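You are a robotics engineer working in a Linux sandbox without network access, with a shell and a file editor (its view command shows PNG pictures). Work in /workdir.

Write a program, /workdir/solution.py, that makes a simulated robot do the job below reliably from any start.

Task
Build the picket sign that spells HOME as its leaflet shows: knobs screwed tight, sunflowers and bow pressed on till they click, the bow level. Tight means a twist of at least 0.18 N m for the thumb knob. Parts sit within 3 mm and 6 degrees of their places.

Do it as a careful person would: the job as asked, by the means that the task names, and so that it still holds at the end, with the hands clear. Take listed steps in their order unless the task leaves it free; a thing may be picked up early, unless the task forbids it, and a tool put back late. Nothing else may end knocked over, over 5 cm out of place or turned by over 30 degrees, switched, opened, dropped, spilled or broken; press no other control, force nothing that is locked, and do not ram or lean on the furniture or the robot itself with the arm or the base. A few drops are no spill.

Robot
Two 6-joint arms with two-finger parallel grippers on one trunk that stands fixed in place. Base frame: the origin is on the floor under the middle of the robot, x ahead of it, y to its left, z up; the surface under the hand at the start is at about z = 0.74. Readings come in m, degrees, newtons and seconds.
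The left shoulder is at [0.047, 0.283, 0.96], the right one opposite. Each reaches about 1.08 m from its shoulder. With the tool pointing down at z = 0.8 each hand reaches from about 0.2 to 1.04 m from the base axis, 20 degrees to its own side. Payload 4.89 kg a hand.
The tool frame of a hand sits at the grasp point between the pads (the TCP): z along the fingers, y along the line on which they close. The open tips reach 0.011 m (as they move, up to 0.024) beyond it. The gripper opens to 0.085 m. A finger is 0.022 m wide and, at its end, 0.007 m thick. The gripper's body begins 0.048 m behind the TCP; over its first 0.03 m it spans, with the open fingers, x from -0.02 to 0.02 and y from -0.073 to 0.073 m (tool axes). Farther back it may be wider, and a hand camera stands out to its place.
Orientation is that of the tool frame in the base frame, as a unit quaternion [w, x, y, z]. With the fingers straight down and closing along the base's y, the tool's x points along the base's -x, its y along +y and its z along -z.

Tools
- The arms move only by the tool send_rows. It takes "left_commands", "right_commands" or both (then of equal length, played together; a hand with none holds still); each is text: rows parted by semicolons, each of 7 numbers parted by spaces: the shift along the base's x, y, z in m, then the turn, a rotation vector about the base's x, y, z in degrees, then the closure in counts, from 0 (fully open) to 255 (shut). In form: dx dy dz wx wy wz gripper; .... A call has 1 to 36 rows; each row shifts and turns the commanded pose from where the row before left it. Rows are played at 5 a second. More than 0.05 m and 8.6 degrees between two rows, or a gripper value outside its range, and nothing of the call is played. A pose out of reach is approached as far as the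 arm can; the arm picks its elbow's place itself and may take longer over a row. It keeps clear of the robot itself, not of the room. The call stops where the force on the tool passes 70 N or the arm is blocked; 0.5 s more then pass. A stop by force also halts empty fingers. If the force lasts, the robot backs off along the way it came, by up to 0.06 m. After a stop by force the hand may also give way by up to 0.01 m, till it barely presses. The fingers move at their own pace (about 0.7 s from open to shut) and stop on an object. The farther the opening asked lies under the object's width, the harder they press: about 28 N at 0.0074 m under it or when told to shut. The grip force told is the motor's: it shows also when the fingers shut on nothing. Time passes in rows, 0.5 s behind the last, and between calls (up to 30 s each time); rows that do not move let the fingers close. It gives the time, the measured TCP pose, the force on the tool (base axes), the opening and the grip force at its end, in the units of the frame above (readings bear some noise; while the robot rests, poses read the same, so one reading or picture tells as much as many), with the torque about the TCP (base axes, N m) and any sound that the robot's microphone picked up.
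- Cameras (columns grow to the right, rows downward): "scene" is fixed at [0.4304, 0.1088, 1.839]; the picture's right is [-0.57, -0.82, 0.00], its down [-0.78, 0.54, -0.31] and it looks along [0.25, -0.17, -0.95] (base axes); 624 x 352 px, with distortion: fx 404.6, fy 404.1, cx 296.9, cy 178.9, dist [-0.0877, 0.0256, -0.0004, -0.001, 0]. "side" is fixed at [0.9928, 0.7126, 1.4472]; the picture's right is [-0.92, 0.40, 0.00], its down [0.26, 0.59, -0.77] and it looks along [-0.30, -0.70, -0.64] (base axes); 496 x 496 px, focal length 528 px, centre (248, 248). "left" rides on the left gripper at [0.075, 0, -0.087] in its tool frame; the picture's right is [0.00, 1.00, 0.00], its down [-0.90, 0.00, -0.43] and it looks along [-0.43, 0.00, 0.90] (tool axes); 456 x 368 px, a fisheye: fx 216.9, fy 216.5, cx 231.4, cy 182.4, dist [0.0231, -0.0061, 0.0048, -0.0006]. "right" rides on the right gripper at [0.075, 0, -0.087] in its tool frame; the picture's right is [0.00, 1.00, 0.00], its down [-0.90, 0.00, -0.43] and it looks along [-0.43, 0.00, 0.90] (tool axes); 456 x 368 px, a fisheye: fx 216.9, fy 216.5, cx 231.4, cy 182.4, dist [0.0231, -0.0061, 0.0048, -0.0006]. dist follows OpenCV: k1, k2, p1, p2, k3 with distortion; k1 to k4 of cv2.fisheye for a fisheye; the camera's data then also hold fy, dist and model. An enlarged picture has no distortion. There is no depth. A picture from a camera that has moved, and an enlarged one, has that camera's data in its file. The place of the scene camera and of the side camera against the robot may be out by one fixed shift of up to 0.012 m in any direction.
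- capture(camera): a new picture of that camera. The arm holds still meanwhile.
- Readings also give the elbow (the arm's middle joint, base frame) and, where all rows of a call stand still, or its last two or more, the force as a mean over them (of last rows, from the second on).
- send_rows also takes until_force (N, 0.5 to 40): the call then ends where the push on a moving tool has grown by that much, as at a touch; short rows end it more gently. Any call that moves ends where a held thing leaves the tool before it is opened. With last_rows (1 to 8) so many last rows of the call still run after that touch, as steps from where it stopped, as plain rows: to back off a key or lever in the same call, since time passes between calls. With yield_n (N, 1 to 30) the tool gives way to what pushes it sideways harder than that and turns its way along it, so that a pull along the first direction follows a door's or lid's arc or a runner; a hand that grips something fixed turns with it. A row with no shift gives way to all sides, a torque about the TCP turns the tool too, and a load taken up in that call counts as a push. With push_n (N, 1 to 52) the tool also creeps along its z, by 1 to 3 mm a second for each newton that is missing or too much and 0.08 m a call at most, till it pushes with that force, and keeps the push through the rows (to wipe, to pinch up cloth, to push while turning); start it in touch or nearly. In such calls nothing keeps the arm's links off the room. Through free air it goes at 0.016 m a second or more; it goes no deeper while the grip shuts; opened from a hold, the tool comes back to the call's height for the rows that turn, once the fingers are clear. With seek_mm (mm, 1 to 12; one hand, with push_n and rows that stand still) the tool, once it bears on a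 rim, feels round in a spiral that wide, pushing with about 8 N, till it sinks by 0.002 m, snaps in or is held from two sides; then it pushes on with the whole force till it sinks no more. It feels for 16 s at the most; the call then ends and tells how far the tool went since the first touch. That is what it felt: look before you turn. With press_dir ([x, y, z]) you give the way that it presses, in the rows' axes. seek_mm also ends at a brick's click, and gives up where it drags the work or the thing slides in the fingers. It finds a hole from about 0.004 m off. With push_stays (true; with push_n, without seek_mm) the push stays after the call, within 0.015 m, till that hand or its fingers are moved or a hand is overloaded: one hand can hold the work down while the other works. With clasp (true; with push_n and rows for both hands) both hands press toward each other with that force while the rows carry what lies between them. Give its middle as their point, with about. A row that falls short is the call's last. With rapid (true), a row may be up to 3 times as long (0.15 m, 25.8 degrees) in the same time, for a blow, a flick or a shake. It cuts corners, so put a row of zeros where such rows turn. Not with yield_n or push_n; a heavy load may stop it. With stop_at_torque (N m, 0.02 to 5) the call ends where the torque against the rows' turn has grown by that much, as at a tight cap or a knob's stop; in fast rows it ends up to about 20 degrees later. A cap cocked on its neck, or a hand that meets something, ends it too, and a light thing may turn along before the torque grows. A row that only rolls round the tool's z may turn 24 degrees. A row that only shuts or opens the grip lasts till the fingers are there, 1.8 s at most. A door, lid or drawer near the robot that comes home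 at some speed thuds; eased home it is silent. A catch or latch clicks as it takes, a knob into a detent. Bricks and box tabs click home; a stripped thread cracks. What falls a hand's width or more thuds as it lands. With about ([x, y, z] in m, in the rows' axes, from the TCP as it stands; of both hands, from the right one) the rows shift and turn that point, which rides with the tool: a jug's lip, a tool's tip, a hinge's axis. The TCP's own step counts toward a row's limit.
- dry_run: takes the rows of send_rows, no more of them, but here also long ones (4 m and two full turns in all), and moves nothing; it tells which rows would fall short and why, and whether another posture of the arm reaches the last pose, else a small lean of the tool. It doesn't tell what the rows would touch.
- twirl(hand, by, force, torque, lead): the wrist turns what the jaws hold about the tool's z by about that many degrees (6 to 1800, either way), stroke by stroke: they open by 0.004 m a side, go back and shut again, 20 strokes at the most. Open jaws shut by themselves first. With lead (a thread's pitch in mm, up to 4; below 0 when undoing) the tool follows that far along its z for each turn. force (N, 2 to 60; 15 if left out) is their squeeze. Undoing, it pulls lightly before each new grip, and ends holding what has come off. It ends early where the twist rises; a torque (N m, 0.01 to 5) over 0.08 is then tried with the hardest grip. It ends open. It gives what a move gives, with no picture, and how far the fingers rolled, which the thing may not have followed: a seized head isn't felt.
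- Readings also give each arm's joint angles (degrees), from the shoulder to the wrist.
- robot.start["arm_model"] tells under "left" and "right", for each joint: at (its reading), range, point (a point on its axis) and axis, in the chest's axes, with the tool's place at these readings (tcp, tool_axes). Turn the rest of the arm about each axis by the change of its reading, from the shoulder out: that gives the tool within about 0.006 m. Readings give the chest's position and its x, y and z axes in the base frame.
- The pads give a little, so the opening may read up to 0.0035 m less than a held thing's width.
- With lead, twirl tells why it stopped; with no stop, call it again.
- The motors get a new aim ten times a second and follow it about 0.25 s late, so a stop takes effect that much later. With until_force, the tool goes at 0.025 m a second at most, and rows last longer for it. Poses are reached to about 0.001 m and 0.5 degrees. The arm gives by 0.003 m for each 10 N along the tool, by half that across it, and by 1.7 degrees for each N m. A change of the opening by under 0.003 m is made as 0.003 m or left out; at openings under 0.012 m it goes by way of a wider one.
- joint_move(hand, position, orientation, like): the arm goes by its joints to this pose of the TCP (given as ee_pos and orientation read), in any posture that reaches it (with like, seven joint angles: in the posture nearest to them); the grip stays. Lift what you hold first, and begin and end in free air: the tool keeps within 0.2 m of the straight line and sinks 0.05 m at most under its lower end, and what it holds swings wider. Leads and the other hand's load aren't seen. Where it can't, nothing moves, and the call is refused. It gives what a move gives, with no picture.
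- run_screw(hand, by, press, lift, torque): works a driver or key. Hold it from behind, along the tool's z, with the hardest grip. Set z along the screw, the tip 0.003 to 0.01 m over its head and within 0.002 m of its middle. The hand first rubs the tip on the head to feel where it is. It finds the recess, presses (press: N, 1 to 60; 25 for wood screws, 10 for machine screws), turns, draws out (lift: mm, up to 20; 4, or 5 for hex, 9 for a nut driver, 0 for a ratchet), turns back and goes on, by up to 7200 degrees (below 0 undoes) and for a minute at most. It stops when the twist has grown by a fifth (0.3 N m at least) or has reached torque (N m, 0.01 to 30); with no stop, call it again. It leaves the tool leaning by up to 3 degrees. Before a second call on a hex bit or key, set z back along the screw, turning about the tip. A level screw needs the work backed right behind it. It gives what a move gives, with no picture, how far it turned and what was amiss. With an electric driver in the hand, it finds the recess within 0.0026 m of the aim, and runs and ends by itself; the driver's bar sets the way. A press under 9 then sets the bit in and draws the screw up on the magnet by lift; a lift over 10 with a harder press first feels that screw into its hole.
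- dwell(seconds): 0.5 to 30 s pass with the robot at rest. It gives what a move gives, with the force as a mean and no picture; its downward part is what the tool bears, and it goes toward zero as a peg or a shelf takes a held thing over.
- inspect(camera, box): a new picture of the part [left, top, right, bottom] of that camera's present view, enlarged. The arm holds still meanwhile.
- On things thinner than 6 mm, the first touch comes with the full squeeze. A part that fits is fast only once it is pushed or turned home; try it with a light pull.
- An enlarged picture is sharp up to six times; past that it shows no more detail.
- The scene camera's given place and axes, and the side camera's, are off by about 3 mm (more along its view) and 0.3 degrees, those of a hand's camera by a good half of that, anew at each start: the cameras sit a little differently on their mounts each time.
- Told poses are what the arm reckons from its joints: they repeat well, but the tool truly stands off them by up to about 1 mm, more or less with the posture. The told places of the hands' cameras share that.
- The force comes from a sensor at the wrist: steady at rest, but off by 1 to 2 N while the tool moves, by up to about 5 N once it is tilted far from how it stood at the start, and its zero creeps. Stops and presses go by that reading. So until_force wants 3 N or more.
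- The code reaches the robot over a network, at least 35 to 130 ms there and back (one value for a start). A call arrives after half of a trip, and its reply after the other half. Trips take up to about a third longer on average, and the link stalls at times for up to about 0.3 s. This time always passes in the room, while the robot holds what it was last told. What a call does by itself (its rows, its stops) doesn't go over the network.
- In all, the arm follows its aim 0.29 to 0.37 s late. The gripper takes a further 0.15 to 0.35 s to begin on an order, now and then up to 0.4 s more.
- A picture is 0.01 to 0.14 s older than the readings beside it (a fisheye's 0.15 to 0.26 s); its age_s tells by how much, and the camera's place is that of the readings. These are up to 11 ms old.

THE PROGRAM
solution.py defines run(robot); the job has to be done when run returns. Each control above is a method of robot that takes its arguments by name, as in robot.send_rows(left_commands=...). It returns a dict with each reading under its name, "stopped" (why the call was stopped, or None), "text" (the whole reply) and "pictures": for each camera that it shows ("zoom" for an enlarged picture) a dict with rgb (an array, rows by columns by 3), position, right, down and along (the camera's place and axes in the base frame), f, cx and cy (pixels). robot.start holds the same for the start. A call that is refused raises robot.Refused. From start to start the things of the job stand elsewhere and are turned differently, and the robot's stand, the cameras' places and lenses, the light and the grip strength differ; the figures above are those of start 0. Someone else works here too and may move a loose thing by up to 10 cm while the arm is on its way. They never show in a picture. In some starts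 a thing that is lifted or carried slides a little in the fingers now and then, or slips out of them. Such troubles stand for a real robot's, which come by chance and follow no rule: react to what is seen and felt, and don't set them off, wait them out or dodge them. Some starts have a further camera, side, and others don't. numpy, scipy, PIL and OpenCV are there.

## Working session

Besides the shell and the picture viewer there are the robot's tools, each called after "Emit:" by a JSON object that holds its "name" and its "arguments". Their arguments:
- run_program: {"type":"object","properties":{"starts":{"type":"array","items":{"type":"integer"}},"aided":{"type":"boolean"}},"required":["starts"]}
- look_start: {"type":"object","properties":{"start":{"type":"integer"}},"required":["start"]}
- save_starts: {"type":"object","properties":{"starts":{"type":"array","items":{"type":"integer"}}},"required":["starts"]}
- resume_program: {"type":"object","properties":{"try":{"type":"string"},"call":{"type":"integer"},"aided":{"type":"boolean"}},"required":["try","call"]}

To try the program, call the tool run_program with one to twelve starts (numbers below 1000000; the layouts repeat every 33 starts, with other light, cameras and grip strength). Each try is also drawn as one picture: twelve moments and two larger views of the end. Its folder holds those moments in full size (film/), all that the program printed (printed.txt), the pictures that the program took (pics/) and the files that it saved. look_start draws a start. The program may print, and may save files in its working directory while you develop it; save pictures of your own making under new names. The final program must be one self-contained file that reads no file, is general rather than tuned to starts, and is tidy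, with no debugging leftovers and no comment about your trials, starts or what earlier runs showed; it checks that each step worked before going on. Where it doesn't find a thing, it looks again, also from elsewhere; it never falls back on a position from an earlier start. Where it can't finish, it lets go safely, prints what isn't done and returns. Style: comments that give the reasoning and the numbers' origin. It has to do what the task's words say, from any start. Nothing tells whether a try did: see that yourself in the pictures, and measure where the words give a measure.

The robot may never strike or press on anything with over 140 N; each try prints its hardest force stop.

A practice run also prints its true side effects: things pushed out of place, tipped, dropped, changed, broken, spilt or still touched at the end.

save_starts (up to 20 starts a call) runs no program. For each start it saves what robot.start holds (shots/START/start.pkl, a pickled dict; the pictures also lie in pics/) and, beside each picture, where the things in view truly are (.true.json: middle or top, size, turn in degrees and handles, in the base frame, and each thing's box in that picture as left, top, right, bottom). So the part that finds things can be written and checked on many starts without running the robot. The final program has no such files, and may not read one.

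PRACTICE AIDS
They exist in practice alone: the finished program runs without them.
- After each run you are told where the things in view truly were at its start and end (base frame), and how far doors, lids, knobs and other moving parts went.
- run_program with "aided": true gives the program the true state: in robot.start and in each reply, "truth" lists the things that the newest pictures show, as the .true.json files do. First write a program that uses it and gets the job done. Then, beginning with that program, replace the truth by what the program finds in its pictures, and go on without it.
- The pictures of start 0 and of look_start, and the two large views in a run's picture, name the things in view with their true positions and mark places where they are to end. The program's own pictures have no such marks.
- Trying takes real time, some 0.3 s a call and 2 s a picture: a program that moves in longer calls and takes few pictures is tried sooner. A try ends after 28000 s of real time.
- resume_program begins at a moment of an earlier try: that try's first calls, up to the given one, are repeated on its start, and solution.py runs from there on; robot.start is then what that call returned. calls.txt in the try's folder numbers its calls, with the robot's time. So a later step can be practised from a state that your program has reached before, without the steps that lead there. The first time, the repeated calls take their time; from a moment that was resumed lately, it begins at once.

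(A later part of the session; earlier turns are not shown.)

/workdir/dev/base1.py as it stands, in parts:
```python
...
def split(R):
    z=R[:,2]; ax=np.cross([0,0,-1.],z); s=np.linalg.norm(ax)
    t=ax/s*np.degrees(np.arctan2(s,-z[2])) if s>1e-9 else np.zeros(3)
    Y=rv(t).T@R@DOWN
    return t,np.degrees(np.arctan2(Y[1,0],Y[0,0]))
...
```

View /workdir/runs/065_start26/film.png

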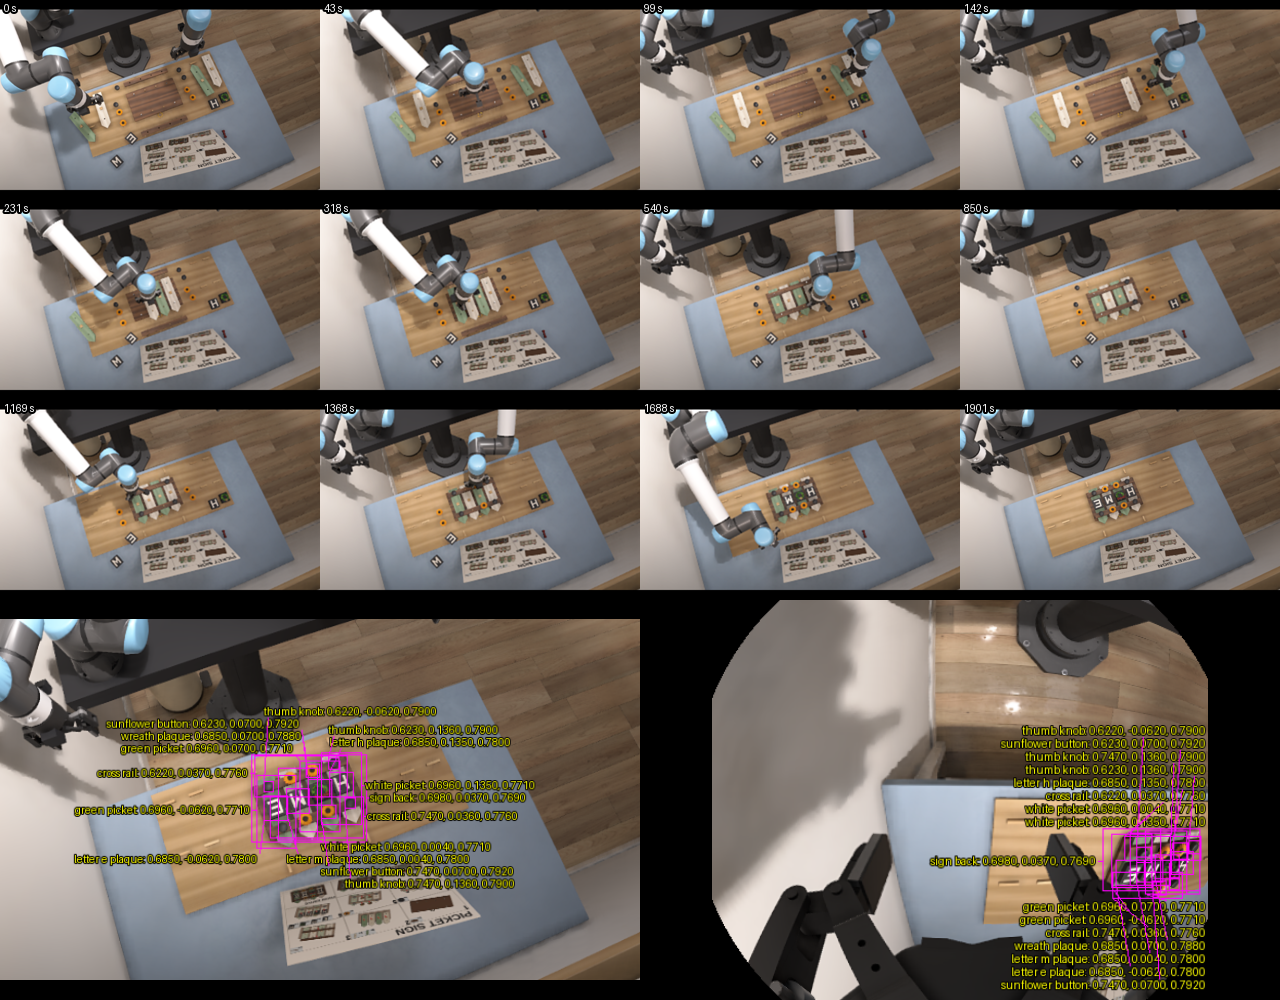

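Emit:
{"name": "run_program", "arguments": {"starts": [125,96,97,98,235,236,237,238,239,240,241,242]}}

```text
start 125: the program ran to its end; ended at 1962 s after 1032 calls; force stops 0; side effects: none; picture: runs/066_start125/film.png
truly, at the start (base frame, m): sign back middle [0.7, 0.035, 0.769], turned -90.0 degrees; white picket middle [0.646, 0.42, 0.765], turned -90.0 degrees; green picket middle [0.67, 0.336, 0.763], turned 98.0 degrees; white picket middle [0.647, -0.265, 0.765], turned -90.0 degrees; green picket middle [0.702, -0.396, 0.76], turned -66.0 degrees; cross rail middle [0.547, 0.035, 0.761], turned -90.0 degrees; cross rail middle [0.85, 0.035, 0.761], turned -90.0 degrees; letter h plaque middle [0.832, 0.348, 0.757], turned -91.0 degrees; wreath plaque middle [0.82, 0.42, 0.765], turned -90.0 degrees; letter m plaque middle [0.941, -0.277, 0.748], turned 114.0 degrees; letter e plaque middle [0.851, -0.16, 0.757], turned -62.0 degrees; thumb knob middle [0.571, 0.235, 0.758], turned 34.0 degrees; sunflower button middle [0.701, 0.232, 0.759], turned 82.0 degrees; thumb knob middle [0.625, 0.245, 0.758], turned -90.0 degrees; sunflower button middle [0.755, 0.245, 0.759], turned -90.0 degrees; thumb knob middle [0.548, -0.143, 0.758], turned 11.0 degrees
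truly, at the end (base frame, m): sign back middle [0.7, 0.037, 0.769], turned -90.0 degrees; white picket middle [0.697, 0.135, 0.771], turned -90.0 degrees; green picket middle [0.698, 0.07, 0.771], turned -90.0 degrees; white picket middle [0.698, 0.004, 0.771], turned -90.0 degrees; green picket middle [0.698, -0.061, 0.771], turned -90.0 degrees; cross rail middle [0.625, 0.037, 0.776], turned -90.0 degrees; cross rail middle [0.748, 0.038, 0.776], turned -90.0 degrees; letter h plaque middle [0.686, 0.136, 0.78], turned -90.0 degrees; wreath plaque middle [0.686, 0.07, 0.788], turned -90.0 degrees; letter m plaque middle [0.686, 0.004, 0.78], turned -90.0 degrees; letter e plaque middle [0.687, -0.062, 0.78], turned -90.0 degrees; thumb knob middle [0.624, 0.136, 0.79], turned 6.0 degrees; sunflower button middle [0.748, 0.07, 0.792], turned 82.0 degrees; thumb knob middle [0.748, 0.136, 0.79], turned -110.0 degrees; sunflower button middle [0.624, 0.07, 0.792], turned -90.0 degrees; thumb knob middle [0.625, -0.062, 0.79], turned -15.0 degrees
The sign is finished.

start 96: the program ran to its end; ended at 1801 s after 791 calls; force stops 0; side effects: none; picture: runs/066_start96/film.png
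truly, at the start (base frame, m): sign back middle [0.6, 0.035, 0.769], turned -90.0 degrees; white picket middle [0.547, 0.42, 0.765], turned -90.0 degrees; green picket middle [0.546, 0.335, 0.765], turned -90.0 degrees; white picket middle [0.532, -0.26, 0.765], turned 103.0 degrees; green picket middle [0.56, -0.393, 0.76], turned -69.0 degrees; cross rail middle [0.447, 0.035, 0.761], turned -90.0 degrees; cross rail middle [0.75, 0.035, 0.761], turned -90.0 degrees; letter h plaque middle [0.718, 0.343, 0.757], turned -42.0 degrees; wreath plaque middle [0.772, 0.432, 0.765], turned 109.0 degrees; letter m plaque middle [0.742, -0.184, 0.757], turned -177.0 degrees; letter e plaque middle [0.795, -0.271, 0.754], turned 88.0 degrees; thumb knob middle [0.591, 0.274, 0.758], turned 114.0 degrees; sunflower button middle [0.589, 0.215, 0.759], turned 9.0 degrees; thumb knob middle [0.507, 0.235, 0.758], turned 173.0 degrees; sunflower button middle [0.649, 0.265, 0.759], turned -131.0 degrees; thumb knob middle [0.471, -0.129, 0.758], turned -88.0 degrees
truly, at the end (base frame, m): sign back middle [0.599, 0.036, 0.769], turned -90.0 degrees; white picket middle [0.597, 0.136, 0.771], turned -90.0 degrees; green picket middle [0.597, 0.069, 0.771], turned -90.0 degrees; white picket middle [0.596, 0.004, 0.771], turned -90.0 degrees; green picket middle [0.596, -0.063, 0.771], turned -90.0 degrees; cross rail middle [0.523, 0.036, 0.776], turned -90.0 degrees; cross rail middle [0.647, 0.037, 0.776], turned -90.0 degrees; letter h plaque middle [0.586, 0.135, 0.78], turned -90.0 degrees; wreath plaque middle [0.585, 0.069, 0.788], turned -90.0 degrees; letter m plaque middle [0.585, 0.004, 0.78], turned -90.0 degrees; letter e plaque middle [0.585, -0.063,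 0.78], turned -90.0 degrees; thumb knob middle [0.647, 0.135, 0.79], turned 89.0 degrees; sunflower button middle [0.647, 0.069, 0.792], turned 9.0 degrees; thumb knob middle [0.523, 0.135, 0.79], turned 146.0 degrees; sunflower button middle [0.523, 0.069, 0.792], turned -132.0 degrees; thumb knob middle [0.523, -0.063, 0.79], turned -108.0 degrees
The sign is finished.

start 97: the program ran to its end; ended at 1818 s after 852 calls; force stops 0; side effects: none; picture: runs/066_start97/film.png
truly, at the start (base frame, m): sign back middle [0.65, 0.01, 0.769], turned -90.0 degrees; white picket middle [0.596, 0.395, 0.765], turned -90.0 degrees; green picket middle [0.596, 0.31, 0.765], turned -90.0 degrees; white picket middle [0.595, -0.29, 0.765], turned -90.0 degrees; green picket middle [0.595, -0.375, 0.765], turned -90.0 degrees; cross rail middle [0.496, 0.011, 0.761], turned -90.0 degrees; cross rail middle [0.799, 0.01, 0.761], turned -90.0 degrees; letter h plaque middle [0.769, 0.31, 0.757], turned -90.0 degrees; wreath plaque middle [0.788, 0.39, 0.765], turned -178.0 degrees; letter m plaque middle [0.963, -0.289, 0.748], turned 58.0 degrees; letter e plaque middle [0.801, -0.191, 0.757], turned -12.0 degrees; thumb knob middle [0.481, 0.247, 0.758], turned -66.0 degrees; sunflower button middle [0.544, 0.206, 0.759], turned 6.0 degrees; thumb knob middle [0.485, 0.189, 0.758], turned -72.0 degrees; sunflower button middle [0.704, 0.22, 0.759], turned -90.0 degrees; thumb knob middle [0.468, -0.176, 0.758], turned 156.0 degrees
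truly, at the end (base frame, m): sign back middle [0.648, 0.011, 0.769], turned -90.0 degrees; white picket middle [0.646, 0.11, 0.771], turned -90.0 degrees; green picket middle [0.646, 0.045, 0.771], turned -90.0 degrees; white picket middle [0.646, -0.022, 0.771], turned -90.0 degrees; green picket middle [0.645, -0.088, 0.771], turned -90.0 degrees; cross rail middle [0.573, 0.011, 0.776], turned -90.0 degrees; cross rail middle [0.697, 0.011, 0.776], turned -90.0 degrees; letter h plaque middle [0.635, 0.11, 0.78], turned -90.0 degrees; wreath plaque middle [0.635, 0.044, 0.788], turned -90.0 degrees; letter m plaque middle [0.635, -0.021, 0.78], turned -90.0 degrees; letter e plaque middle [0.634, -0.087, 0.78], turned -90.0 degrees; thumb knob middle [0.573, 0.11, 0.79], turned -89.0 degrees; sunflower button middle [0.572, 0.044, 0.792], turned 7.0 degrees; thumb knob middle [0.697, 0.11, 0.79], turned -99.0 degrees; sunflower button middle [0.696, 0.044, 0.792], turned -90.0 degrees; thumb knob middle [0.572, -0.088, 0.79], turned 131.0 degrees
The sign is finished.

start 98: the program ran to its end; ended at 1805 s after 816 calls; force stops 0; side effects: none; picture: runs/066_start98/film.png
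truly, at the start (base frame, m): sign back middle [0.7, 0.035, 0.769], turned -90.0 degrees; white picket middle [0.646, 0.42, 0.765], turned -90.0 degrees; green picket middle [0.646, 0.335, 0.765], turned -90.0 degrees; white picket middle [0.67, -0.258, 0.763], turned -92.0 degrees; green picket middle [0.658, -0.373, 0.762], turned 106.0 degrees; cross rail middle [0.547, 0.035, 0.761], turned -90.0 degrees; cross rail middle [0.85, 0.035, 0.761], turned -90.0 degrees; letter h plaque middle [0.853, 0.338, 0.757], turned -85.0 degrees; wreath plaque middle [0.851, 0.421, 0.765], turned 84.0 degrees; letter m plaque middle [0.835, -0.388, 0.757], turned 26.0 degrees; letter e plaque middle [0.891, -0.299, 0.754], turned 119.0 degrees; thumb knob middle [0.525, 0.263, 0.758], turned 144.0 degrees; sunflower button middle [0.69, 0.245, 0.759], turned -90.0 degrees; thumb knob middle [0.635, 0.248, 0.758], turned -23.0 degrees; sunflower button middle [0.755, 0.245, 0.759], turned -90.0 degrees; thumb knob middle [0.525, -0.258, 0.758], turned -180.0 degrees
truly, at the end (base frame, m): sign back middle [0.698, 0.036, 0.769], turned -91.0 degrees; white picket middle [0.697, 0.135, 0.771], turned -90.0 degrees; green picket middle [0.696, 0.069, 0.771], turned -91.0 degrees; white picket middle [0.696, 0.003, 0.771], turned -91.0 degrees; green picket middle [0.694, -0.062, 0.771], turned -91.0 degrees; cross rail middle [0.623, 0.037, 0.776], turned -91.0 degrees; cross rail middle [0.747, 0.036, 0.776], turned -91.0 degrees; letter h plaque middle [0.686, 0.135, 0.78], turned -90.0 degrees; wreath plaque middle [0.685, 0.069, 0.788], turned -90.0 degrees; letter m plaque middle [0.685, 0.003, 0.78], turned -90.0 degrees; letter e plaque middle [0.683, -0.062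, 0.78], turned -91.0 degrees; thumb knob middle [0.624, 0.136, 0.79], turned 120.0 degrees; sunflower button middle [0.623, 0.07, 0.792], turned -91.0 degrees; thumb knob middle [0.748, 0.135, 0.79], turned -42.0 degrees; sunflower button middle [0.747, 0.069, 0.792], turned -91.0 degrees; thumb knob middle [0.622, -0.062, 0.79], turned 163.0 degrees
The sign is finished.

start 235: the program ran to its end; ended at 2073 s after 1235 calls; force stops 0; side effects: none; picture: runs/066_start235/film.png
truly, at the start (base frame, m): sign back middle [0.7, 0.035, 0.769], turned -90.0 degrees; white picket middle [0.609, 0.431, 0.765], turned 80.0 degrees; green picket middle [0.646, 0.335, 0.765], turned -90.0 degrees; white picket middle [0.703, -0.26, 0.765], turned -103.0 degrees; green picket middle [0.719, -0.37, 0.765], turned -84.0 degrees; cross rail middle [0.547, 0.035, 0.761], turned -90.0 degrees; cross rail middle [0.85, 0.035, 0.761], turned -90.0 degrees; letter h plaque middle [0.82, 0.335, 0.757], turned -90.0 degrees; wreath plaque middle [0.855, 0.42, 0.765], turned -63.0 degrees; letter m plaque middle [0.886, -0.367, 0.755], turned -81.0 degrees; letter e plaque middle [1.026, -0.208, 0.748], turned -26.0 degrees; thumb knob middle [0.557, 0.256, 0.758], turned -2.0 degrees; sunflower button middle [0.696, 0.253, 0.759], turned -4.0 degrees; thumb knob middle [0.55, 0.212, 0.758], turned -26.0 degrees; sunflower button middle [0.755, 0.245, 0.759], turned -90.0 degrees; thumb knob middle [0.523, -0.15, 0.758], turned 71.0 degrees
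truly, at the end (base frame, m): sign back middle [0.699, 0.036, 0.769], turned -90.0 degrees; white picket middle [0.697, 0.135, 0.771], turned -90.0 degrees; green picket middle [0.698, 0.069, 0.771], turned -90.0 degrees; white picket middle [0.697, 0.003, 0.771], turned -90.0 degrees; green picket middle [0.697, -0.063, 0.771], turned -90.0 degrees; cross rail middle [0.623, 0.036, 0.776], turned -90.0 degrees; cross rail middle [0.748, 0.036, 0.776], turned -90.0 degrees; letter h plaque middle [0.685, 0.135, 0.78], turned -90.0 degrees; wreath plaque middle [0.687, 0.069, 0.788], turned -90.0 degrees; letter m plaque middle [0.685, 0.004, 0.78], turned -90.0 degrees; letter e plaque middle [0.685, -0.063, 0.78], turned -90.0 degrees; thumb knob middle [0.624, 0.136, 0.79], turned -16.0 degrees; sunflower button middle [0.624, 0.07, 0.792], turned -4.0 degrees; thumb knob middle [0.748, 0.135, 0.79], turned -48.0 degrees; sunflower button middle [0.748, 0.069, 0.792], turned -105.0 degrees; thumb knob middle [0.623, -0.062, 0.79], turned 44.0 degrees
The sign is finished.

start 236: the program ran to its end; ended at 1745 s after 817 calls; force stops 0; side effects: none; picture: runs/066_start236/film.png
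truly, at the start (base frame, m): sign back middle [0.6, -0.015, 0.769], turned -90.0 degrees; white picket middle [0.546, 0.37, 0.765], turned -90.0 degrees; green picket middle [0.546, 0.285, 0.765], turned -90.0 degrees; white picket middle [0.547, -0.315, 0.765], turned -90.0 degrees; green picket middle [0.541, -0.449, 0.758], turned -124.0 degrees; cross rail middle [0.447, -0.015, 0.761], turned -90.0 degrees; cross rail middle [0.75, -0.015, 0.761], turned -90.0 degrees; letter h plaque middle [0.773, 0.294, 0.757], turned 139.0 degrees; wreath plaque middle [0.72, 0.37, 0.765], turned -90.0 degrees; letter m plaque middle [0.829, -0.293, 0.748], turned -63.0 degrees; letter e plaque middle [0.82, -0.406, 0.748], turned -56.0 degrees; thumb knob middle [0.471, 0.21, 0.758], turned 175.0 degrees; sunflower button middle [0.419, 0.225, 0.759], turned 4.0 degrees; thumb knob middle [0.565, 0.214, 0.758], turned 35.0 degrees; sunflower button middle [0.655, 0.195, 0.759], turned -90.0 degrees; thumb knob middle [0.435, -0.236, 0.758], turned 143.0 degrees
truly, at the end (base frame, m): sign back middle [0.599, -0.014, 0.769], turned -90.0 degrees; white picket middle [0.597, 0.085, 0.771], turned -90.0 degrees; green picket middle [0.597, 0.019, 0.771], turned -91.0 degrees; white picket middle [0.598, -0.046, 0.771], turned -90.0 degrees; green picket middle [0.597, -0.113, 0.771], turned -90.0 degrees; cross rail middle [0.524, -0.014, 0.776], turned -90.0 degrees; cross rail middle [0.647, -0.014, 0.776], turned -90.0 degrees; letter h plaque middle [0.586, 0.085, 0.78], turned 90.0 degrees; wreath plaque middle [0.585, 0.019, 0.788], turned -90.0 degrees; letter m plaque middle [0.587, -0.046, 0.78], turned -90.0 degrees; letter e plaque middle [0.586, -0.113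, 0.78], turned -90.0 degrees; thumb knob middle [0.524, 0.085, 0.79], turned 147.0 degrees; sunflower button middle [0.524, 0.019, 0.792], turned 5.0 degrees; thumb knob middle [0.648, 0.085, 0.79], turned 8.0 degrees; sunflower button middle [0.648, 0.019, 0.792], turned -89.0 degrees; thumb knob middle [0.523, -0.113, 0.79], turned 127.0 degrees
The sign is finished.

start 237: the program ran to its end; ended at 1788 s after 850 calls; force stops 0; side effects: none; picture: runs/066_start237/film.png
truly, at the start (base frame, m): sign back middle [0.7, -0.015, 0.769], turned -90.0 degrees; white picket middle [0.662, 0.373, 0.765], turned 90.0 degrees; green picket middle [0.646, 0.285, 0.765], turned -90.0 degrees; white picket middle [0.647, -0.315, 0.765], turned -90.0 degrees; green picket middle [0.647, -0.4, 0.765], turned -90.0 degrees; cross rail middle [0.547, -0.015, 0.761], turned -90.0 degrees; cross rail middle [0.85, -0.015, 0.761], turned -90.0 degrees; letter h plaque middle [0.82, 0.285, 0.757], turned -90.0 degrees; wreath plaque middle [0.88, 0.38, 0.764], turned 142.0 degrees; letter m plaque middle [0.823, -0.224, 0.757], turned 152.0 degrees; letter e plaque middle [0.888, -0.424, 0.755], turned 44.0 degrees; thumb knob middle [0.507, 0.278, 0.753], turned 176.0 degrees; sunflower button middle [0.628, 0.171, 0.759], turned 5.0 degrees; thumb knob middle [0.55, 0.228, 0.758], turned 100.0 degrees; sunflower button middle [0.755, 0.195, 0.759], turned -90.0 degrees; thumb knob middle [0.537, -0.206, 0.758], turned 85.0 degrees
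truly, at the end (base frame, m): sign back middle [0.7, -0.014, 0.769], turned -90.0 degrees; white picket middle [0.698, 0.084, 0.771], turned -90.0 degrees; green picket middle [0.698, 0.018, 0.771], turned -91.0 degrees; white picket middle [0.698, -0.047, 0.771], turned -90.0 degrees; green picket middle [0.697, -0.114, 0.771], turned -90.0 degrees; cross rail middle [0.625, -0.014, 0.776], turned -90.0 degrees; cross rail middle [0.749, -0.015, 0.776], turned -90.0 degrees; letter h plaque middle [0.686, 0.084, 0.78], turned -90.0 degrees; wreath plaque middle [0.687, 0.019, 0.788], turned -91.0 degrees; letter m plaque middle [0.686, -0.047, 0.78], turned -90.0 degrees; letter e plaque middle [0.686, -0.113, 0.78], turned -90.0 degrees; thumb knob middle [0.625, 0.085, 0.79], turned 152.0 degrees; sunflower button middle [0.624, 0.019, 0.792], turned 5.0 degrees; thumb knob middle [0.749, 0.085, 0.79], turned 79.0 degrees; sunflower button middle [0.748, 0.019, 0.792], turned -91.0 degrees; thumb knob middle [0.624, -0.113, 0.79], turned 54.0 degrees
The sign is finished.

start 238: the program ran to its end; ended at 1859 s after 958 calls; force stops 0; side effects: none; picture: runs/066_start238/film.png
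truly, at the start (base frame, m): sign back middle [0.65, -0.015, 0.769], turned -90.0 degrees; white picket middle [0.596, 0.37, 0.765], turned -90.0 degrees; green picket middle [0.596, 0.285, 0.765], turned -90.0 degrees; white picket middle [0.596, -0.315, 0.765], turned -90.0 degrees; green picket middle [0.596, -0.4, 0.765], turned -90.0 degrees; cross rail middle [0.497, -0.015, 0.761], turned -90.0 degrees; cross rail middle [0.8, -0.015, 0.761], turned -90.0 degrees; letter h plaque middle [0.77, 0.285, 0.757], turned -90.0 degrees; wreath plaque middle [0.77, 0.37, 0.765], turned -90.0 degrees; letter m plaque middle [0.889, -0.268, 0.748], turned 39.0 degrees; letter e plaque middle [0.809, -0.438, 0.757], turned -147.0 degrees; thumb knob middle [0.641, 0.228, 0.758], turned 59.0 degrees; sunflower button middle [0.634, 0.171, 0.759], turned 132.0 degrees; thumb knob middle [0.575, 0.195, 0.758], turned -90.0 degrees; sunflower button middle [0.704, 0.221, 0.759], turned -176.0 degrees; thumb knob middle [0.474, -0.229, 0.758], turned 136.0 degrees
truly, at the end (base frame, m): sign back middle [0.647, -0.014, 0.769], turned -90.0 degrees; white picket middle [0.646, 0.084, 0.771], turned -91.0 degrees; green picket middle [0.646, 0.018, 0.771], turned -90.0 degrees; white picket middle [0.645, -0.047, 0.771], turned -90.0 degrees; green picket middle [0.645, -0.113, 0.771], turned -90.0 degrees; cross rail middle [0.572, -0.014, 0.776], turned -91.0 degrees; cross rail middle [0.696, -0.015, 0.776], turned -91.0 degrees; letter h plaque middle [0.635, 0.085, 0.78], turned -91.0 degrees; wreath plaque middle [0.634, 0.018, 0.788], turned -90.0 degrees; letter m plaque middle [0.633, -0.047, 0.78], turned -90.0 degrees; letter e plaque middle [0.634, -0.113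, 0.78], turned -90.0 degrees; thumb knob middle [0.696, 0.085, 0.79], turned 32.0 degrees; sunflower button middle [0.696, 0.019, 0.792], turned 131.0 degrees; thumb knob middle [0.572, 0.085, 0.79], turned -107.0 degrees; sunflower button middle [0.572, 0.019, 0.792], turned -177.0 degrees; thumb knob middle [0.572, -0.113, 0.79], turned 109.0 degrees
The sign is finished.

start 239: the program ran to its end; ended at 2144 s after 1022 calls; force stops 0; side effects: none; picture: runs/066_start239/film.png
truly, at the start (base frame, m): sign back middle [0.8, -0.065, 0.769], turned -90.0 degrees; white picket middle [0.746, 0.32, 0.765], turned -90.0 degrees; green picket middle [0.746, 0.235, 0.765], turned -90.0 degrees; white picket middle [0.747, -0.365, 0.765], turned -90.0 degrees; green picket middle [0.776, -0.49, 0.761], turned -52.0 degrees; cross rail middle [0.647, -0.065, 0.761], turned -90.0 degrees; cross rail middle [0.95, -0.065, 0.761], turned -90.0 degrees; letter h plaque middle [0.921, 0.226, 0.757], turned 9.0 degrees; wreath plaque middle [0.942, 0.311, 0.765], turned 59.0 degrees; letter m plaque middle [0.996, -0.482, 0.754], turned -65.0 degrees; letter e plaque middle [0.958, -0.304, 0.757], turned 94.0 degrees; thumb knob middle [0.721, 0.157, 0.758], turned -65.0 degrees; sunflower button middle [0.79, 0.145, 0.759], turned -90.0 degrees; thumb knob middle [0.606, 0.178, 0.753], turned 134.0 degrees; sunflower button middle [0.855, 0.145, 0.759], turned -90.0 degrees; thumb knob middle [0.617, -0.309, 0.758], turned -115.0 degrees
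truly, at the end (base frame, m): sign back middle [0.798, -0.063, 0.769], turned -90.0 degrees; white picket middle [0.797, 0.035, 0.771], turned -90.0 degrees; green picket middle [0.796, -0.031, 0.771], turned -90.0 degrees; white picket middle [0.796, -0.096, 0.771], turned -90.0 degrees; green picket middle [0.795, -0.163, 0.771], turned -90.0 degrees; cross rail middle [0.723, -0.063, 0.776], turned -90.0 degrees; cross rail middle [0.846, -0.064, 0.776], turned -90.0 degrees; letter h plaque middle [0.785, 0.035, 0.78], turned 90.0 degrees; wreath plaque middle [0.785, -0.03, 0.788], turned -90.0 degrees; letter m plaque middle [0.784, -0.095, 0.78], turned -90.0 degrees; letter e plaque middle [0.784, -0.163, 0.78], turned -90.0 degrees; thumb knob middle [0.847, 0.036, 0.79], turned -83.0 degrees; sunflower button middle [0.722, -0.03, 0.792], turned -90.0 degrees; thumb knob middle [0.723, 0.036, 0.79], turned 115.0 degrees; sunflower button middle [0.846, -0.03, 0.792], turned -90.0 degrees; thumb knob middle [0.722, -0.162, 0.79], turned -134.0 degrees
The sign is finished.

start 240: the program ran to its end; ended at 1768 s after 821 calls; force stops 0; side effects: none; picture: runs/066_start240/film.png
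truly, at the start (base frame, m): sign back middle [0.65, -0.065, 0.769], turned -90.0 degrees; white picket middle [0.596, 0.32, 0.765], turned -90.0 degrees; green picket middle [0.596, 0.235, 0.765], turned -90.0 degrees; white picket middle [0.597, -0.365, 0.765], turned -90.0 degrees; green picket middle [0.597, -0.45, 0.765], turned -90.0 degrees; cross rail middle [0.497, -0.065, 0.761], turned -90.0 degrees; cross rail middle [0.8, -0.065, 0.761], turned -90.0 degrees; letter h plaque middle [0.832, 0.229, 0.756], turned 156.0 degrees; wreath plaque middle [0.822, 0.32, 0.765], turned -117.0 degrees; letter m plaque middle [0.746, -0.399, 0.757], turned -2.0 degrees; letter e plaque middle [0.832, -0.349, 0.756], turned -57.0 degrees; thumb knob middle [0.503, 0.178, 0.758], turned 94.0 degrees; sunflower button middle [0.64, 0.145, 0.759], turned -90.0 degrees; thumb knob middle [0.551, 0.113, 0.758], turned -97.0 degrees; sunflower button middle [0.705, 0.145, 0.759], turned -90.0 degrees; thumb knob middle [0.471, -0.261, 0.758], turned 34.0 degrees
truly, at the end (base frame, m): sign back middle [0.649, -0.063, 0.769], turned -90.0 degrees; white picket middle [0.648, 0.036, 0.771], turned -90.0 degrees; green picket middle [0.647, -0.03, 0.771], turned -90.0 degrees; white picket middle [0.647, -0.096, 0.771], turned -90.0 degrees; green picket middle [0.646, -0.162, 0.771], turned -90.0 degrees; cross rail middle [0.574, -0.062, 0.776], turned -90.0 degrees; cross rail middle [0.698, -0.064, 0.776], turned -90.0 degrees; letter h plaque middle [0.636, 0.037, 0.78], turned 90.0 degrees; wreath plaque middle [0.635, -0.03, 0.788], turned -90.0 degrees; letter m plaque middle [0.635, -0.096, 0.78], turned -90.0 degrees; letter e plaque middle [0.635, -0.162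, 0.78], turned -91.0 degrees; thumb knob middle [0.574, 0.037, 0.79], turned 69.0 degrees; sunflower button middle [0.574, -0.029, 0.792], turned -90.0 degrees; thumb knob middle [0.698, 0.036, 0.79], turned -122.0 degrees; sunflower button middle [0.698, -0.03, 0.792], turned -91.0 degrees; thumb knob middle [0.573, -0.161, 0.79], turned 7.0 degrees
The sign is finished.

start 241: the program ran to its end; ended at 1994 s after 923 calls; force stops 0; side effects: none; picture: runs/066_start241/film.png
truly, at the start (base frame, m): sign back middle [0.7, -0.015, 0.769], turned -90.0 degrees; white picket middle [0.646, 0.37, 0.765], turned -90.0 degrees; green picket middle [0.646, 0.285, 0.765], turned -90.0 degrees; white picket middle [0.647, -0.315, 0.765], turned -90.0 degrees; green picket middle [0.672, -0.394, 0.763], turned 88.0 degrees; cross rail middle [0.547, -0.015, 0.761], turned -90.0 degrees; cross rail middle [0.85, -0.015, 0.761], turned -90.0 degrees; letter h plaque middle [0.82, 0.285, 0.757], turned -90.0 degrees; wreath plaque middle [0.802, 0.369, 0.765], turned 99.0 degrees; letter m plaque middle [0.951, -0.299, 0.748], turned -129.0 degrees; letter e plaque middle [0.849, -0.283, 0.757], turned 89.0 degrees; thumb knob middle [0.549, 0.154, 0.758], turned -103.0 degrees; sunflower button middle [0.69, 0.195, 0.759], turned -90.0 degrees; thumb knob middle [0.625, 0.195, 0.758], turned -90.0 degrees; sunflower button middle [0.755, 0.195, 0.759], turned -90.0 degrees; thumb knob middle [0.577, -0.255, 0.758], turned -17.0 degrees
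truly, at the end (base frame, m): sign back middle [0.7, -0.014, 0.769], turned -90.0 degrees; white picket middle [0.699, 0.085, 0.771], turned -90.0 degrees; green picket middle [0.699, 0.019, 0.771], turned -90.0 degrees; white picket middle [0.698, -0.046, 0.771], turned -90.0 degrees; green picket middle [0.698, -0.113, 0.771], turned -90.0 degrees; cross rail middle [0.625, -0.013, 0.776], turned -90.0 degrees; cross rail middle [0.749, -0.014, 0.776], turned -90.0 degrees; letter h plaque middle [0.687, 0.085, 0.78], turned -90.0 degrees; wreath plaque middle [0.688, 0.019, 0.788], turned -90.0 degrees; letter m plaque middle [0.687, -0.046, 0.78], turned -90.0 degrees; letter e plaque middle [0.686, -0.113, 0.78], turned -90.0 degrees; thumb knob middle [0.625, 0.085, 0.79], turned -121.0 degrees; sunflower button middle [0.625, 0.019, 0.792], turned -90.0 degrees; thumb knob middle [0.749, 0.085, 0.79], turned -114.0 degrees; sunflower button middle [0.749, 0.019, 0.792], turned -90.0 degrees; thumb knob middle [0.624, -0.113, 0.79], turned -48.0 degrees
The sign is finished.

start 242: the program ran to its end; ended at 1823 s after 827 calls; force stops 0; side effects: none; picture: runs/066_start242/film.png
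truly, at the start (base frame, m): sign back middle [0.75, -0.065, 0.769], turned -90.0 degrees; white picket middle [0.657, 0.332, 0.762], turned -72.0 degrees; green picket middle [0.696, 0.235, 0.765], turned -90.0 degrees; white picket middle [0.696, -0.365, 0.765], turned -90.0 degrees; green picket middle [0.654, -0.49, 0.759], turned 118.0 degrees; cross rail middle [0.597, -0.065, 0.761], turned -90.0 degrees; cross rail middle [0.9, -0.065, 0.761], turned -90.0 degrees; letter h plaque middle [0.902, 0.239, 0.757], turned 144.0 degrees; wreath plaque middle [0.898, 0.337, 0.765], turned 171.0 degrees; letter m plaque middle [0.95, -0.41, 0.753], turned -7.0 degrees; letter e plaque middle [0.851, -0.443, 0.757], turned 167.0 degrees; thumb knob middle [0.587, 0.17, 0.758], turned -8.0 degrees; sunflower button middle [0.74, 0.145, 0.759], turned -90.0 degrees; thumb knob middle [0.651, 0.175, 0.758], turned -171.0 degrees; sunflower button middle [0.805, 0.145, 0.759], turned -90.0 degrees; thumb knob middle [0.613, -0.294, 0.758], turned 146.0 degrees
truly, at the end (base frame, m): sign back middle [0.749, -0.064, 0.769], turned -90.0 degrees; white picket middle [0.748, 0.035, 0.771], turned -91.0 degrees; green picket middle [0.747, -0.031, 0.771], turned -91.0 degrees; white picket middle [0.746, -0.096, 0.771], turned -90.0 degrees; green picket middle [0.746, -0.163, 0.771], turned -91.0 degrees; cross rail middle [0.674, -0.063, 0.776], turned -91.0 degrees; cross rail middle [0.798, -0.064, 0.776], turned -91.0 degrees; letter h plaque middle [0.736, 0.035, 0.78], turned 89.0 degrees; wreath plaque middle [0.736, -0.031, 0.788], turned -90.0 degrees; letter m plaque middle [0.735, -0.096, 0.78], turned -91.0 degrees; letter e plaque middle [0.734,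 -0.163, 0.78], turned -90.0 degrees; thumb knob middle [0.674, 0.036, 0.79], turned -37.0 degrees; sunflower button middle [0.673, -0.03, 0.792], turned -91.0 degrees; thumb knob middle [0.798, 0.035, 0.79], turned 166.0 degrees; sunflower button middle [0.797, -0.031, 0.792], turned -91.0 degrees; thumb knob middle [0.672, -0.162, 0.79], turned 120.0 degrees
The sign is finished.
```

```bash
cd /workdir; grep -n -i "symm\|half turn\|either way\|both ways" solution.py | cut -c1-170; cat dev/raw.py; for s in 236 237; do ls runs/066_start$s/pics | tail -8 | tr '\n' ' '; echo; done; ls runs/066_start236/film
```

```text
import sys,glob,cv2,numpy as np
run=sys.argv[1]; ims=[]
for n in sys.argv[2].split(','):
    f=glob.glob('/workdir/runs/%s/pics/%s_*.png'%(run,n))[0]
    im=cv2.resize(cv2.imread(f),(400,400)); cv2.putText(im,n,(4,16),0,0.5,(255,0,255),1); ims.append(im)
while len(ims)%4: ims.append(ims[0]*0)
cv2.imwrite('/workdir/dev/t.png',np.vstack([np.hstack(ims[i:i+4]) for i in range(0,len(ims),4)]))
867_zoom.json 867_zoom.png 869_zoom.json 869_zoom.png 872_zoom.json 872_zoom.png 874_zoom.json 874_zoom.png 
901_zoom.json 901_zoom.png 903_zoom.json 903_zoom.png 906_zoom.json 906_zoom.png 908_zoom.json 908_zoom.png 
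00_0s.png
01_42s.png
02_84s.png
03_139s.png
04_200s.png
05_277s.png
06_389s.png
07_703s.png
08_1032s.png
09_1321s.png
10_1545s.png
11_1745s.png
```

```bash
cd /workdir; grep -n -i "\"H\"\|'H'\|period\|repeats\|alike" solution.py | cut -c1-170 | head -30; python3 - <<'E'
import glob,cv2,numpy as np
rows=[]
for s in (236,237,239,240):
    fs=sorted(glob.glob('/workdir/runs/066_start%d/pics/*.png'%s),key=lambda f:int(f.split('/')[-1].split('_')[0]))[-4:]
    ims=[]
    for f in fs:
        im=cv2.resize(cv2.imread(f),(380,380)); cv2.putText(im,str(s)+' '+f.split('/')[-1][:-4],(4,16),0,0.5,(255,0,255),1); ims.append(im)
    rows.append(np.hstack(ims))
cv2.imwrite('/workdir/dev/t.png',np.vstack(rows))
E
```

```text
60:def wrap(degrees, period=360):
61:    return (degrees + period / 2) % period - period / 2
166:    """A part: its body, the layers by which it is seen, and the turn after which it repeats."""
168:    def __init__(self, solids, layers, period=360):
169:        self.solids, self.layers, self.period = solids, layers, period
183:ROUND = 0  # the period of a part that looks the same at every turn
227:    'H': [(21, 17), (21, 10), (3.5, 10), (3.5, -10), (21, -10), (21, -17), (-21, -17), (-21, -10),
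248:                 180 if letter == 'H' else 360)
445:    """Cauchy weights over the variance of one edge point (0.4 mm, as neighbours err alike)."""
1224:def alike(pose, model):
1226:    return [pose @ frame(axes=rot_z(turn)) for turn in range(0, 360, model.period or 30)]
1233:def nearest_alike(pose, model, other):
1235:    if model.period == ROUND:
1237:    return min(alike(pose, model), key=lambda turned: turn_between(turned, other))
1531:        ends = alike(pose, BARE_PLAQUE)
1668:            # A rail's faces are alike, so one that leans over the other way is among the rest.
1756:                    for pose in starts(ROUND_TUMBLES if model.period == ROUND else BOW_TUMBLES)]
1800:        if part.model.period == ROUND:  # turn its frame so that spin 0 closes along a level line
1875:        goals = [(0, goal) for goal in alike(target, part.model)]
1907:        if part.model.period == 360:  # the wrist's stops may allow one way round only
1920:        turns = range(0, 360, 30 if tipping and part.model.radius < 0.05 else part.model.period)
2136:            goal = nearest_alike(spot, part.model, load.pose)
2169:PLAQUES = ('H', 'wreath', 'M', 'E')  # from the left; the wreath stands for the O
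2400:        pose = nearest_alike(part.pose, part.model, place)
2401:        turn = tilt(pose) if part.model.period == ROUND else turn_between(pose, place)
```

View /workdir/dev/t.png

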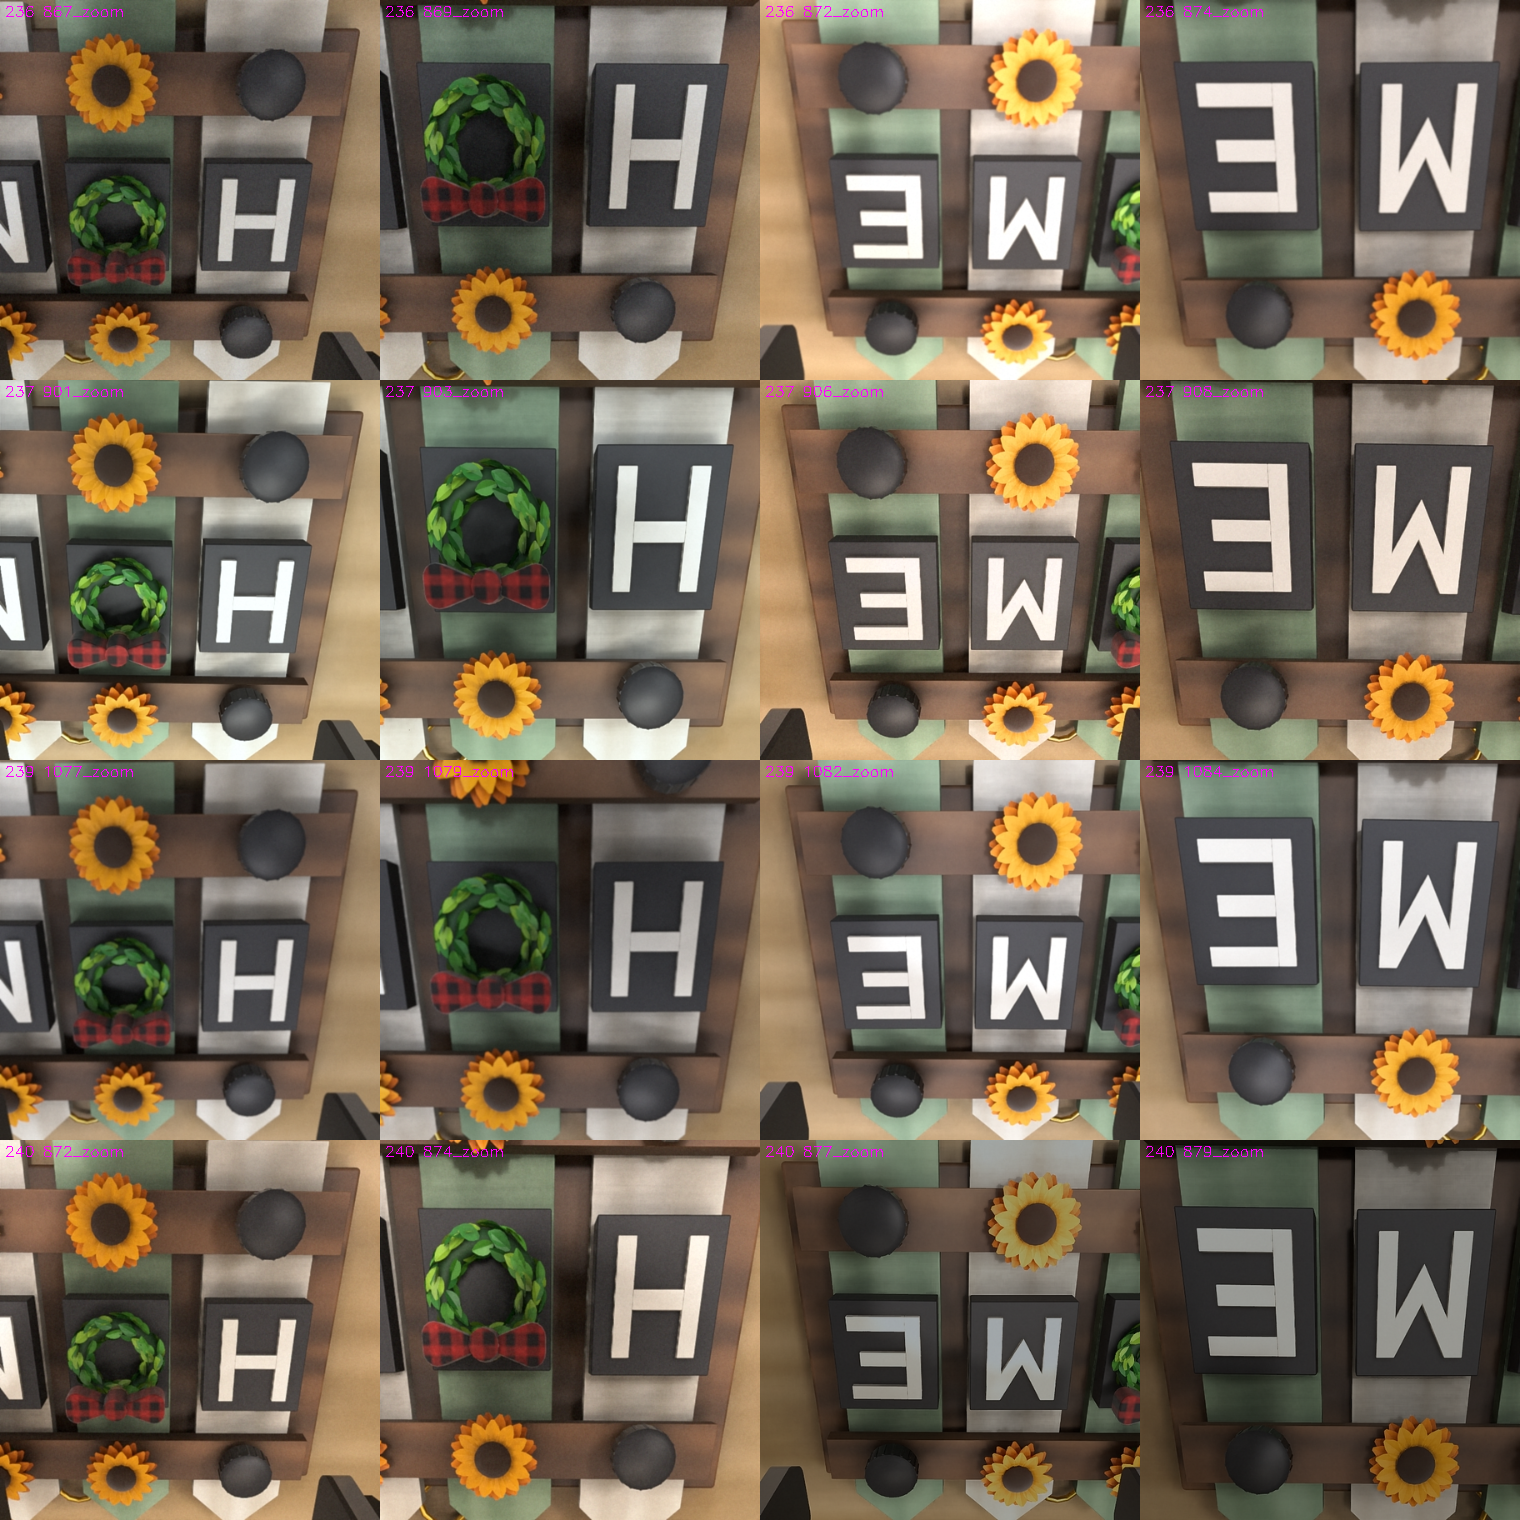

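```bash
cd /workdir; cmp solution.py /tmp/final_v3.py && cmp solution.py runs/066_start242/solution.py && echo "final file = file that ran"; sed -n '200,204p' runs/066_start235/calls.txt | cut -c1-260; for d in runs/066_*; do echo "$(basename $d) $(grep -ci 'slip\|left the\|leaves\|thud\|drop' $d/calls.txt) clicks $(grep -ci click $d/calls.txt)"; done; python3 - <<'E'
import glob,cv2,numpy as np
ims=[]
for s in (125,96,97,98,235,238,241,242):
    fs=sorted(glob.glob('/workdir/runs/066_start%d/pics/*.png'%s),key=lambda f:int(f.split('/')[-1].split('_')[0]))[-4:]
    for f in (fs[0],fs[2]):
        im=cv2.resize(cv2.imread(f),(340,340)); cv2.putText(im,str(s)+' '+f.split('/')[-1][:-4],(4,16),0,0.5,(255,0,255),1); ims.append(im)
cv2.imwrite('/workdir/dev/t.png',np.vstack([np.hstack(ims[i:i+4]) for i in range(0,16,4)]))
E
```

```text
final file = file that ran
200 294.3 s dry_run
201 294.4 s dry_run
202 294.5 s dry_run
203 294.5 s dry_run
204 294.6 s dry_run
066_start125 0 clicks 0
066_start235 0 clicks 0
066_start236 0 clicks 0
066_start237 0 clicks 0
066_start238 0 clicks 0
066_start239 0 clicks 0
066_start240 0 clicks 0
066_start241 0 clicks 0
066_start242 0 clicks 0
066_start96 0 clicks 0
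066_start97 0 clicks 0
066_start98 0 clicks 0
```

View /workdir/dev/t.png

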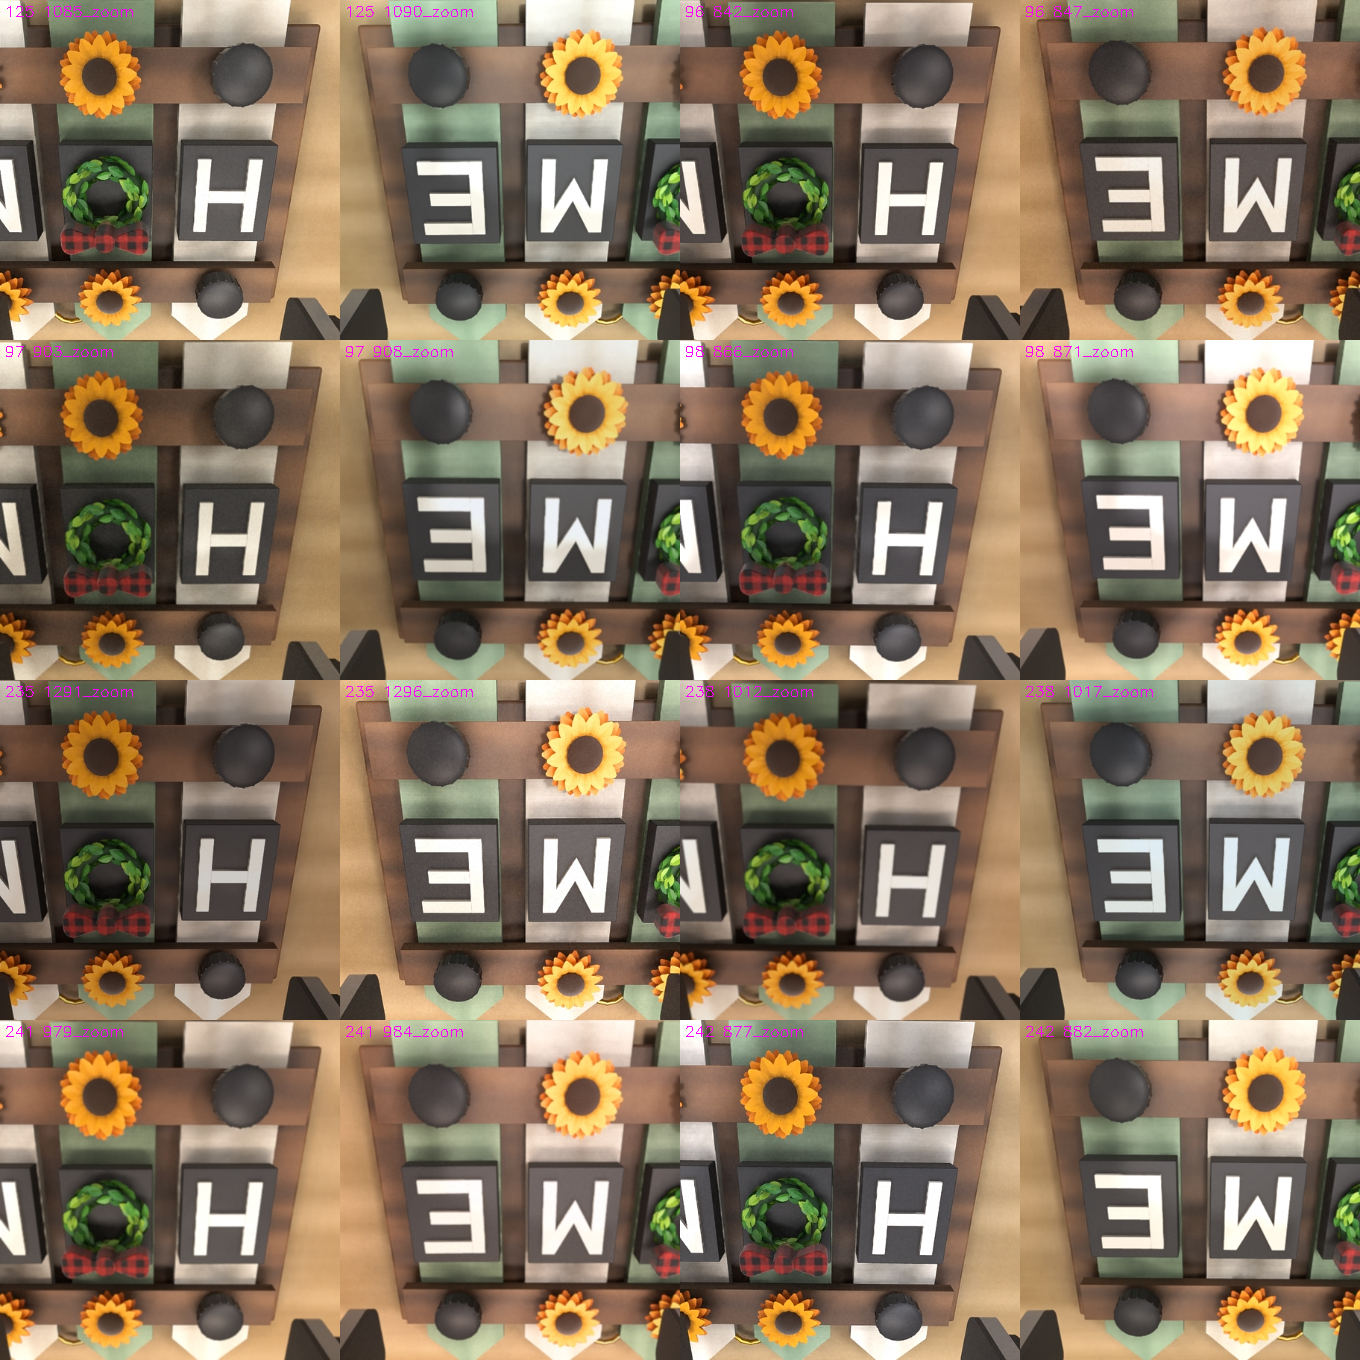

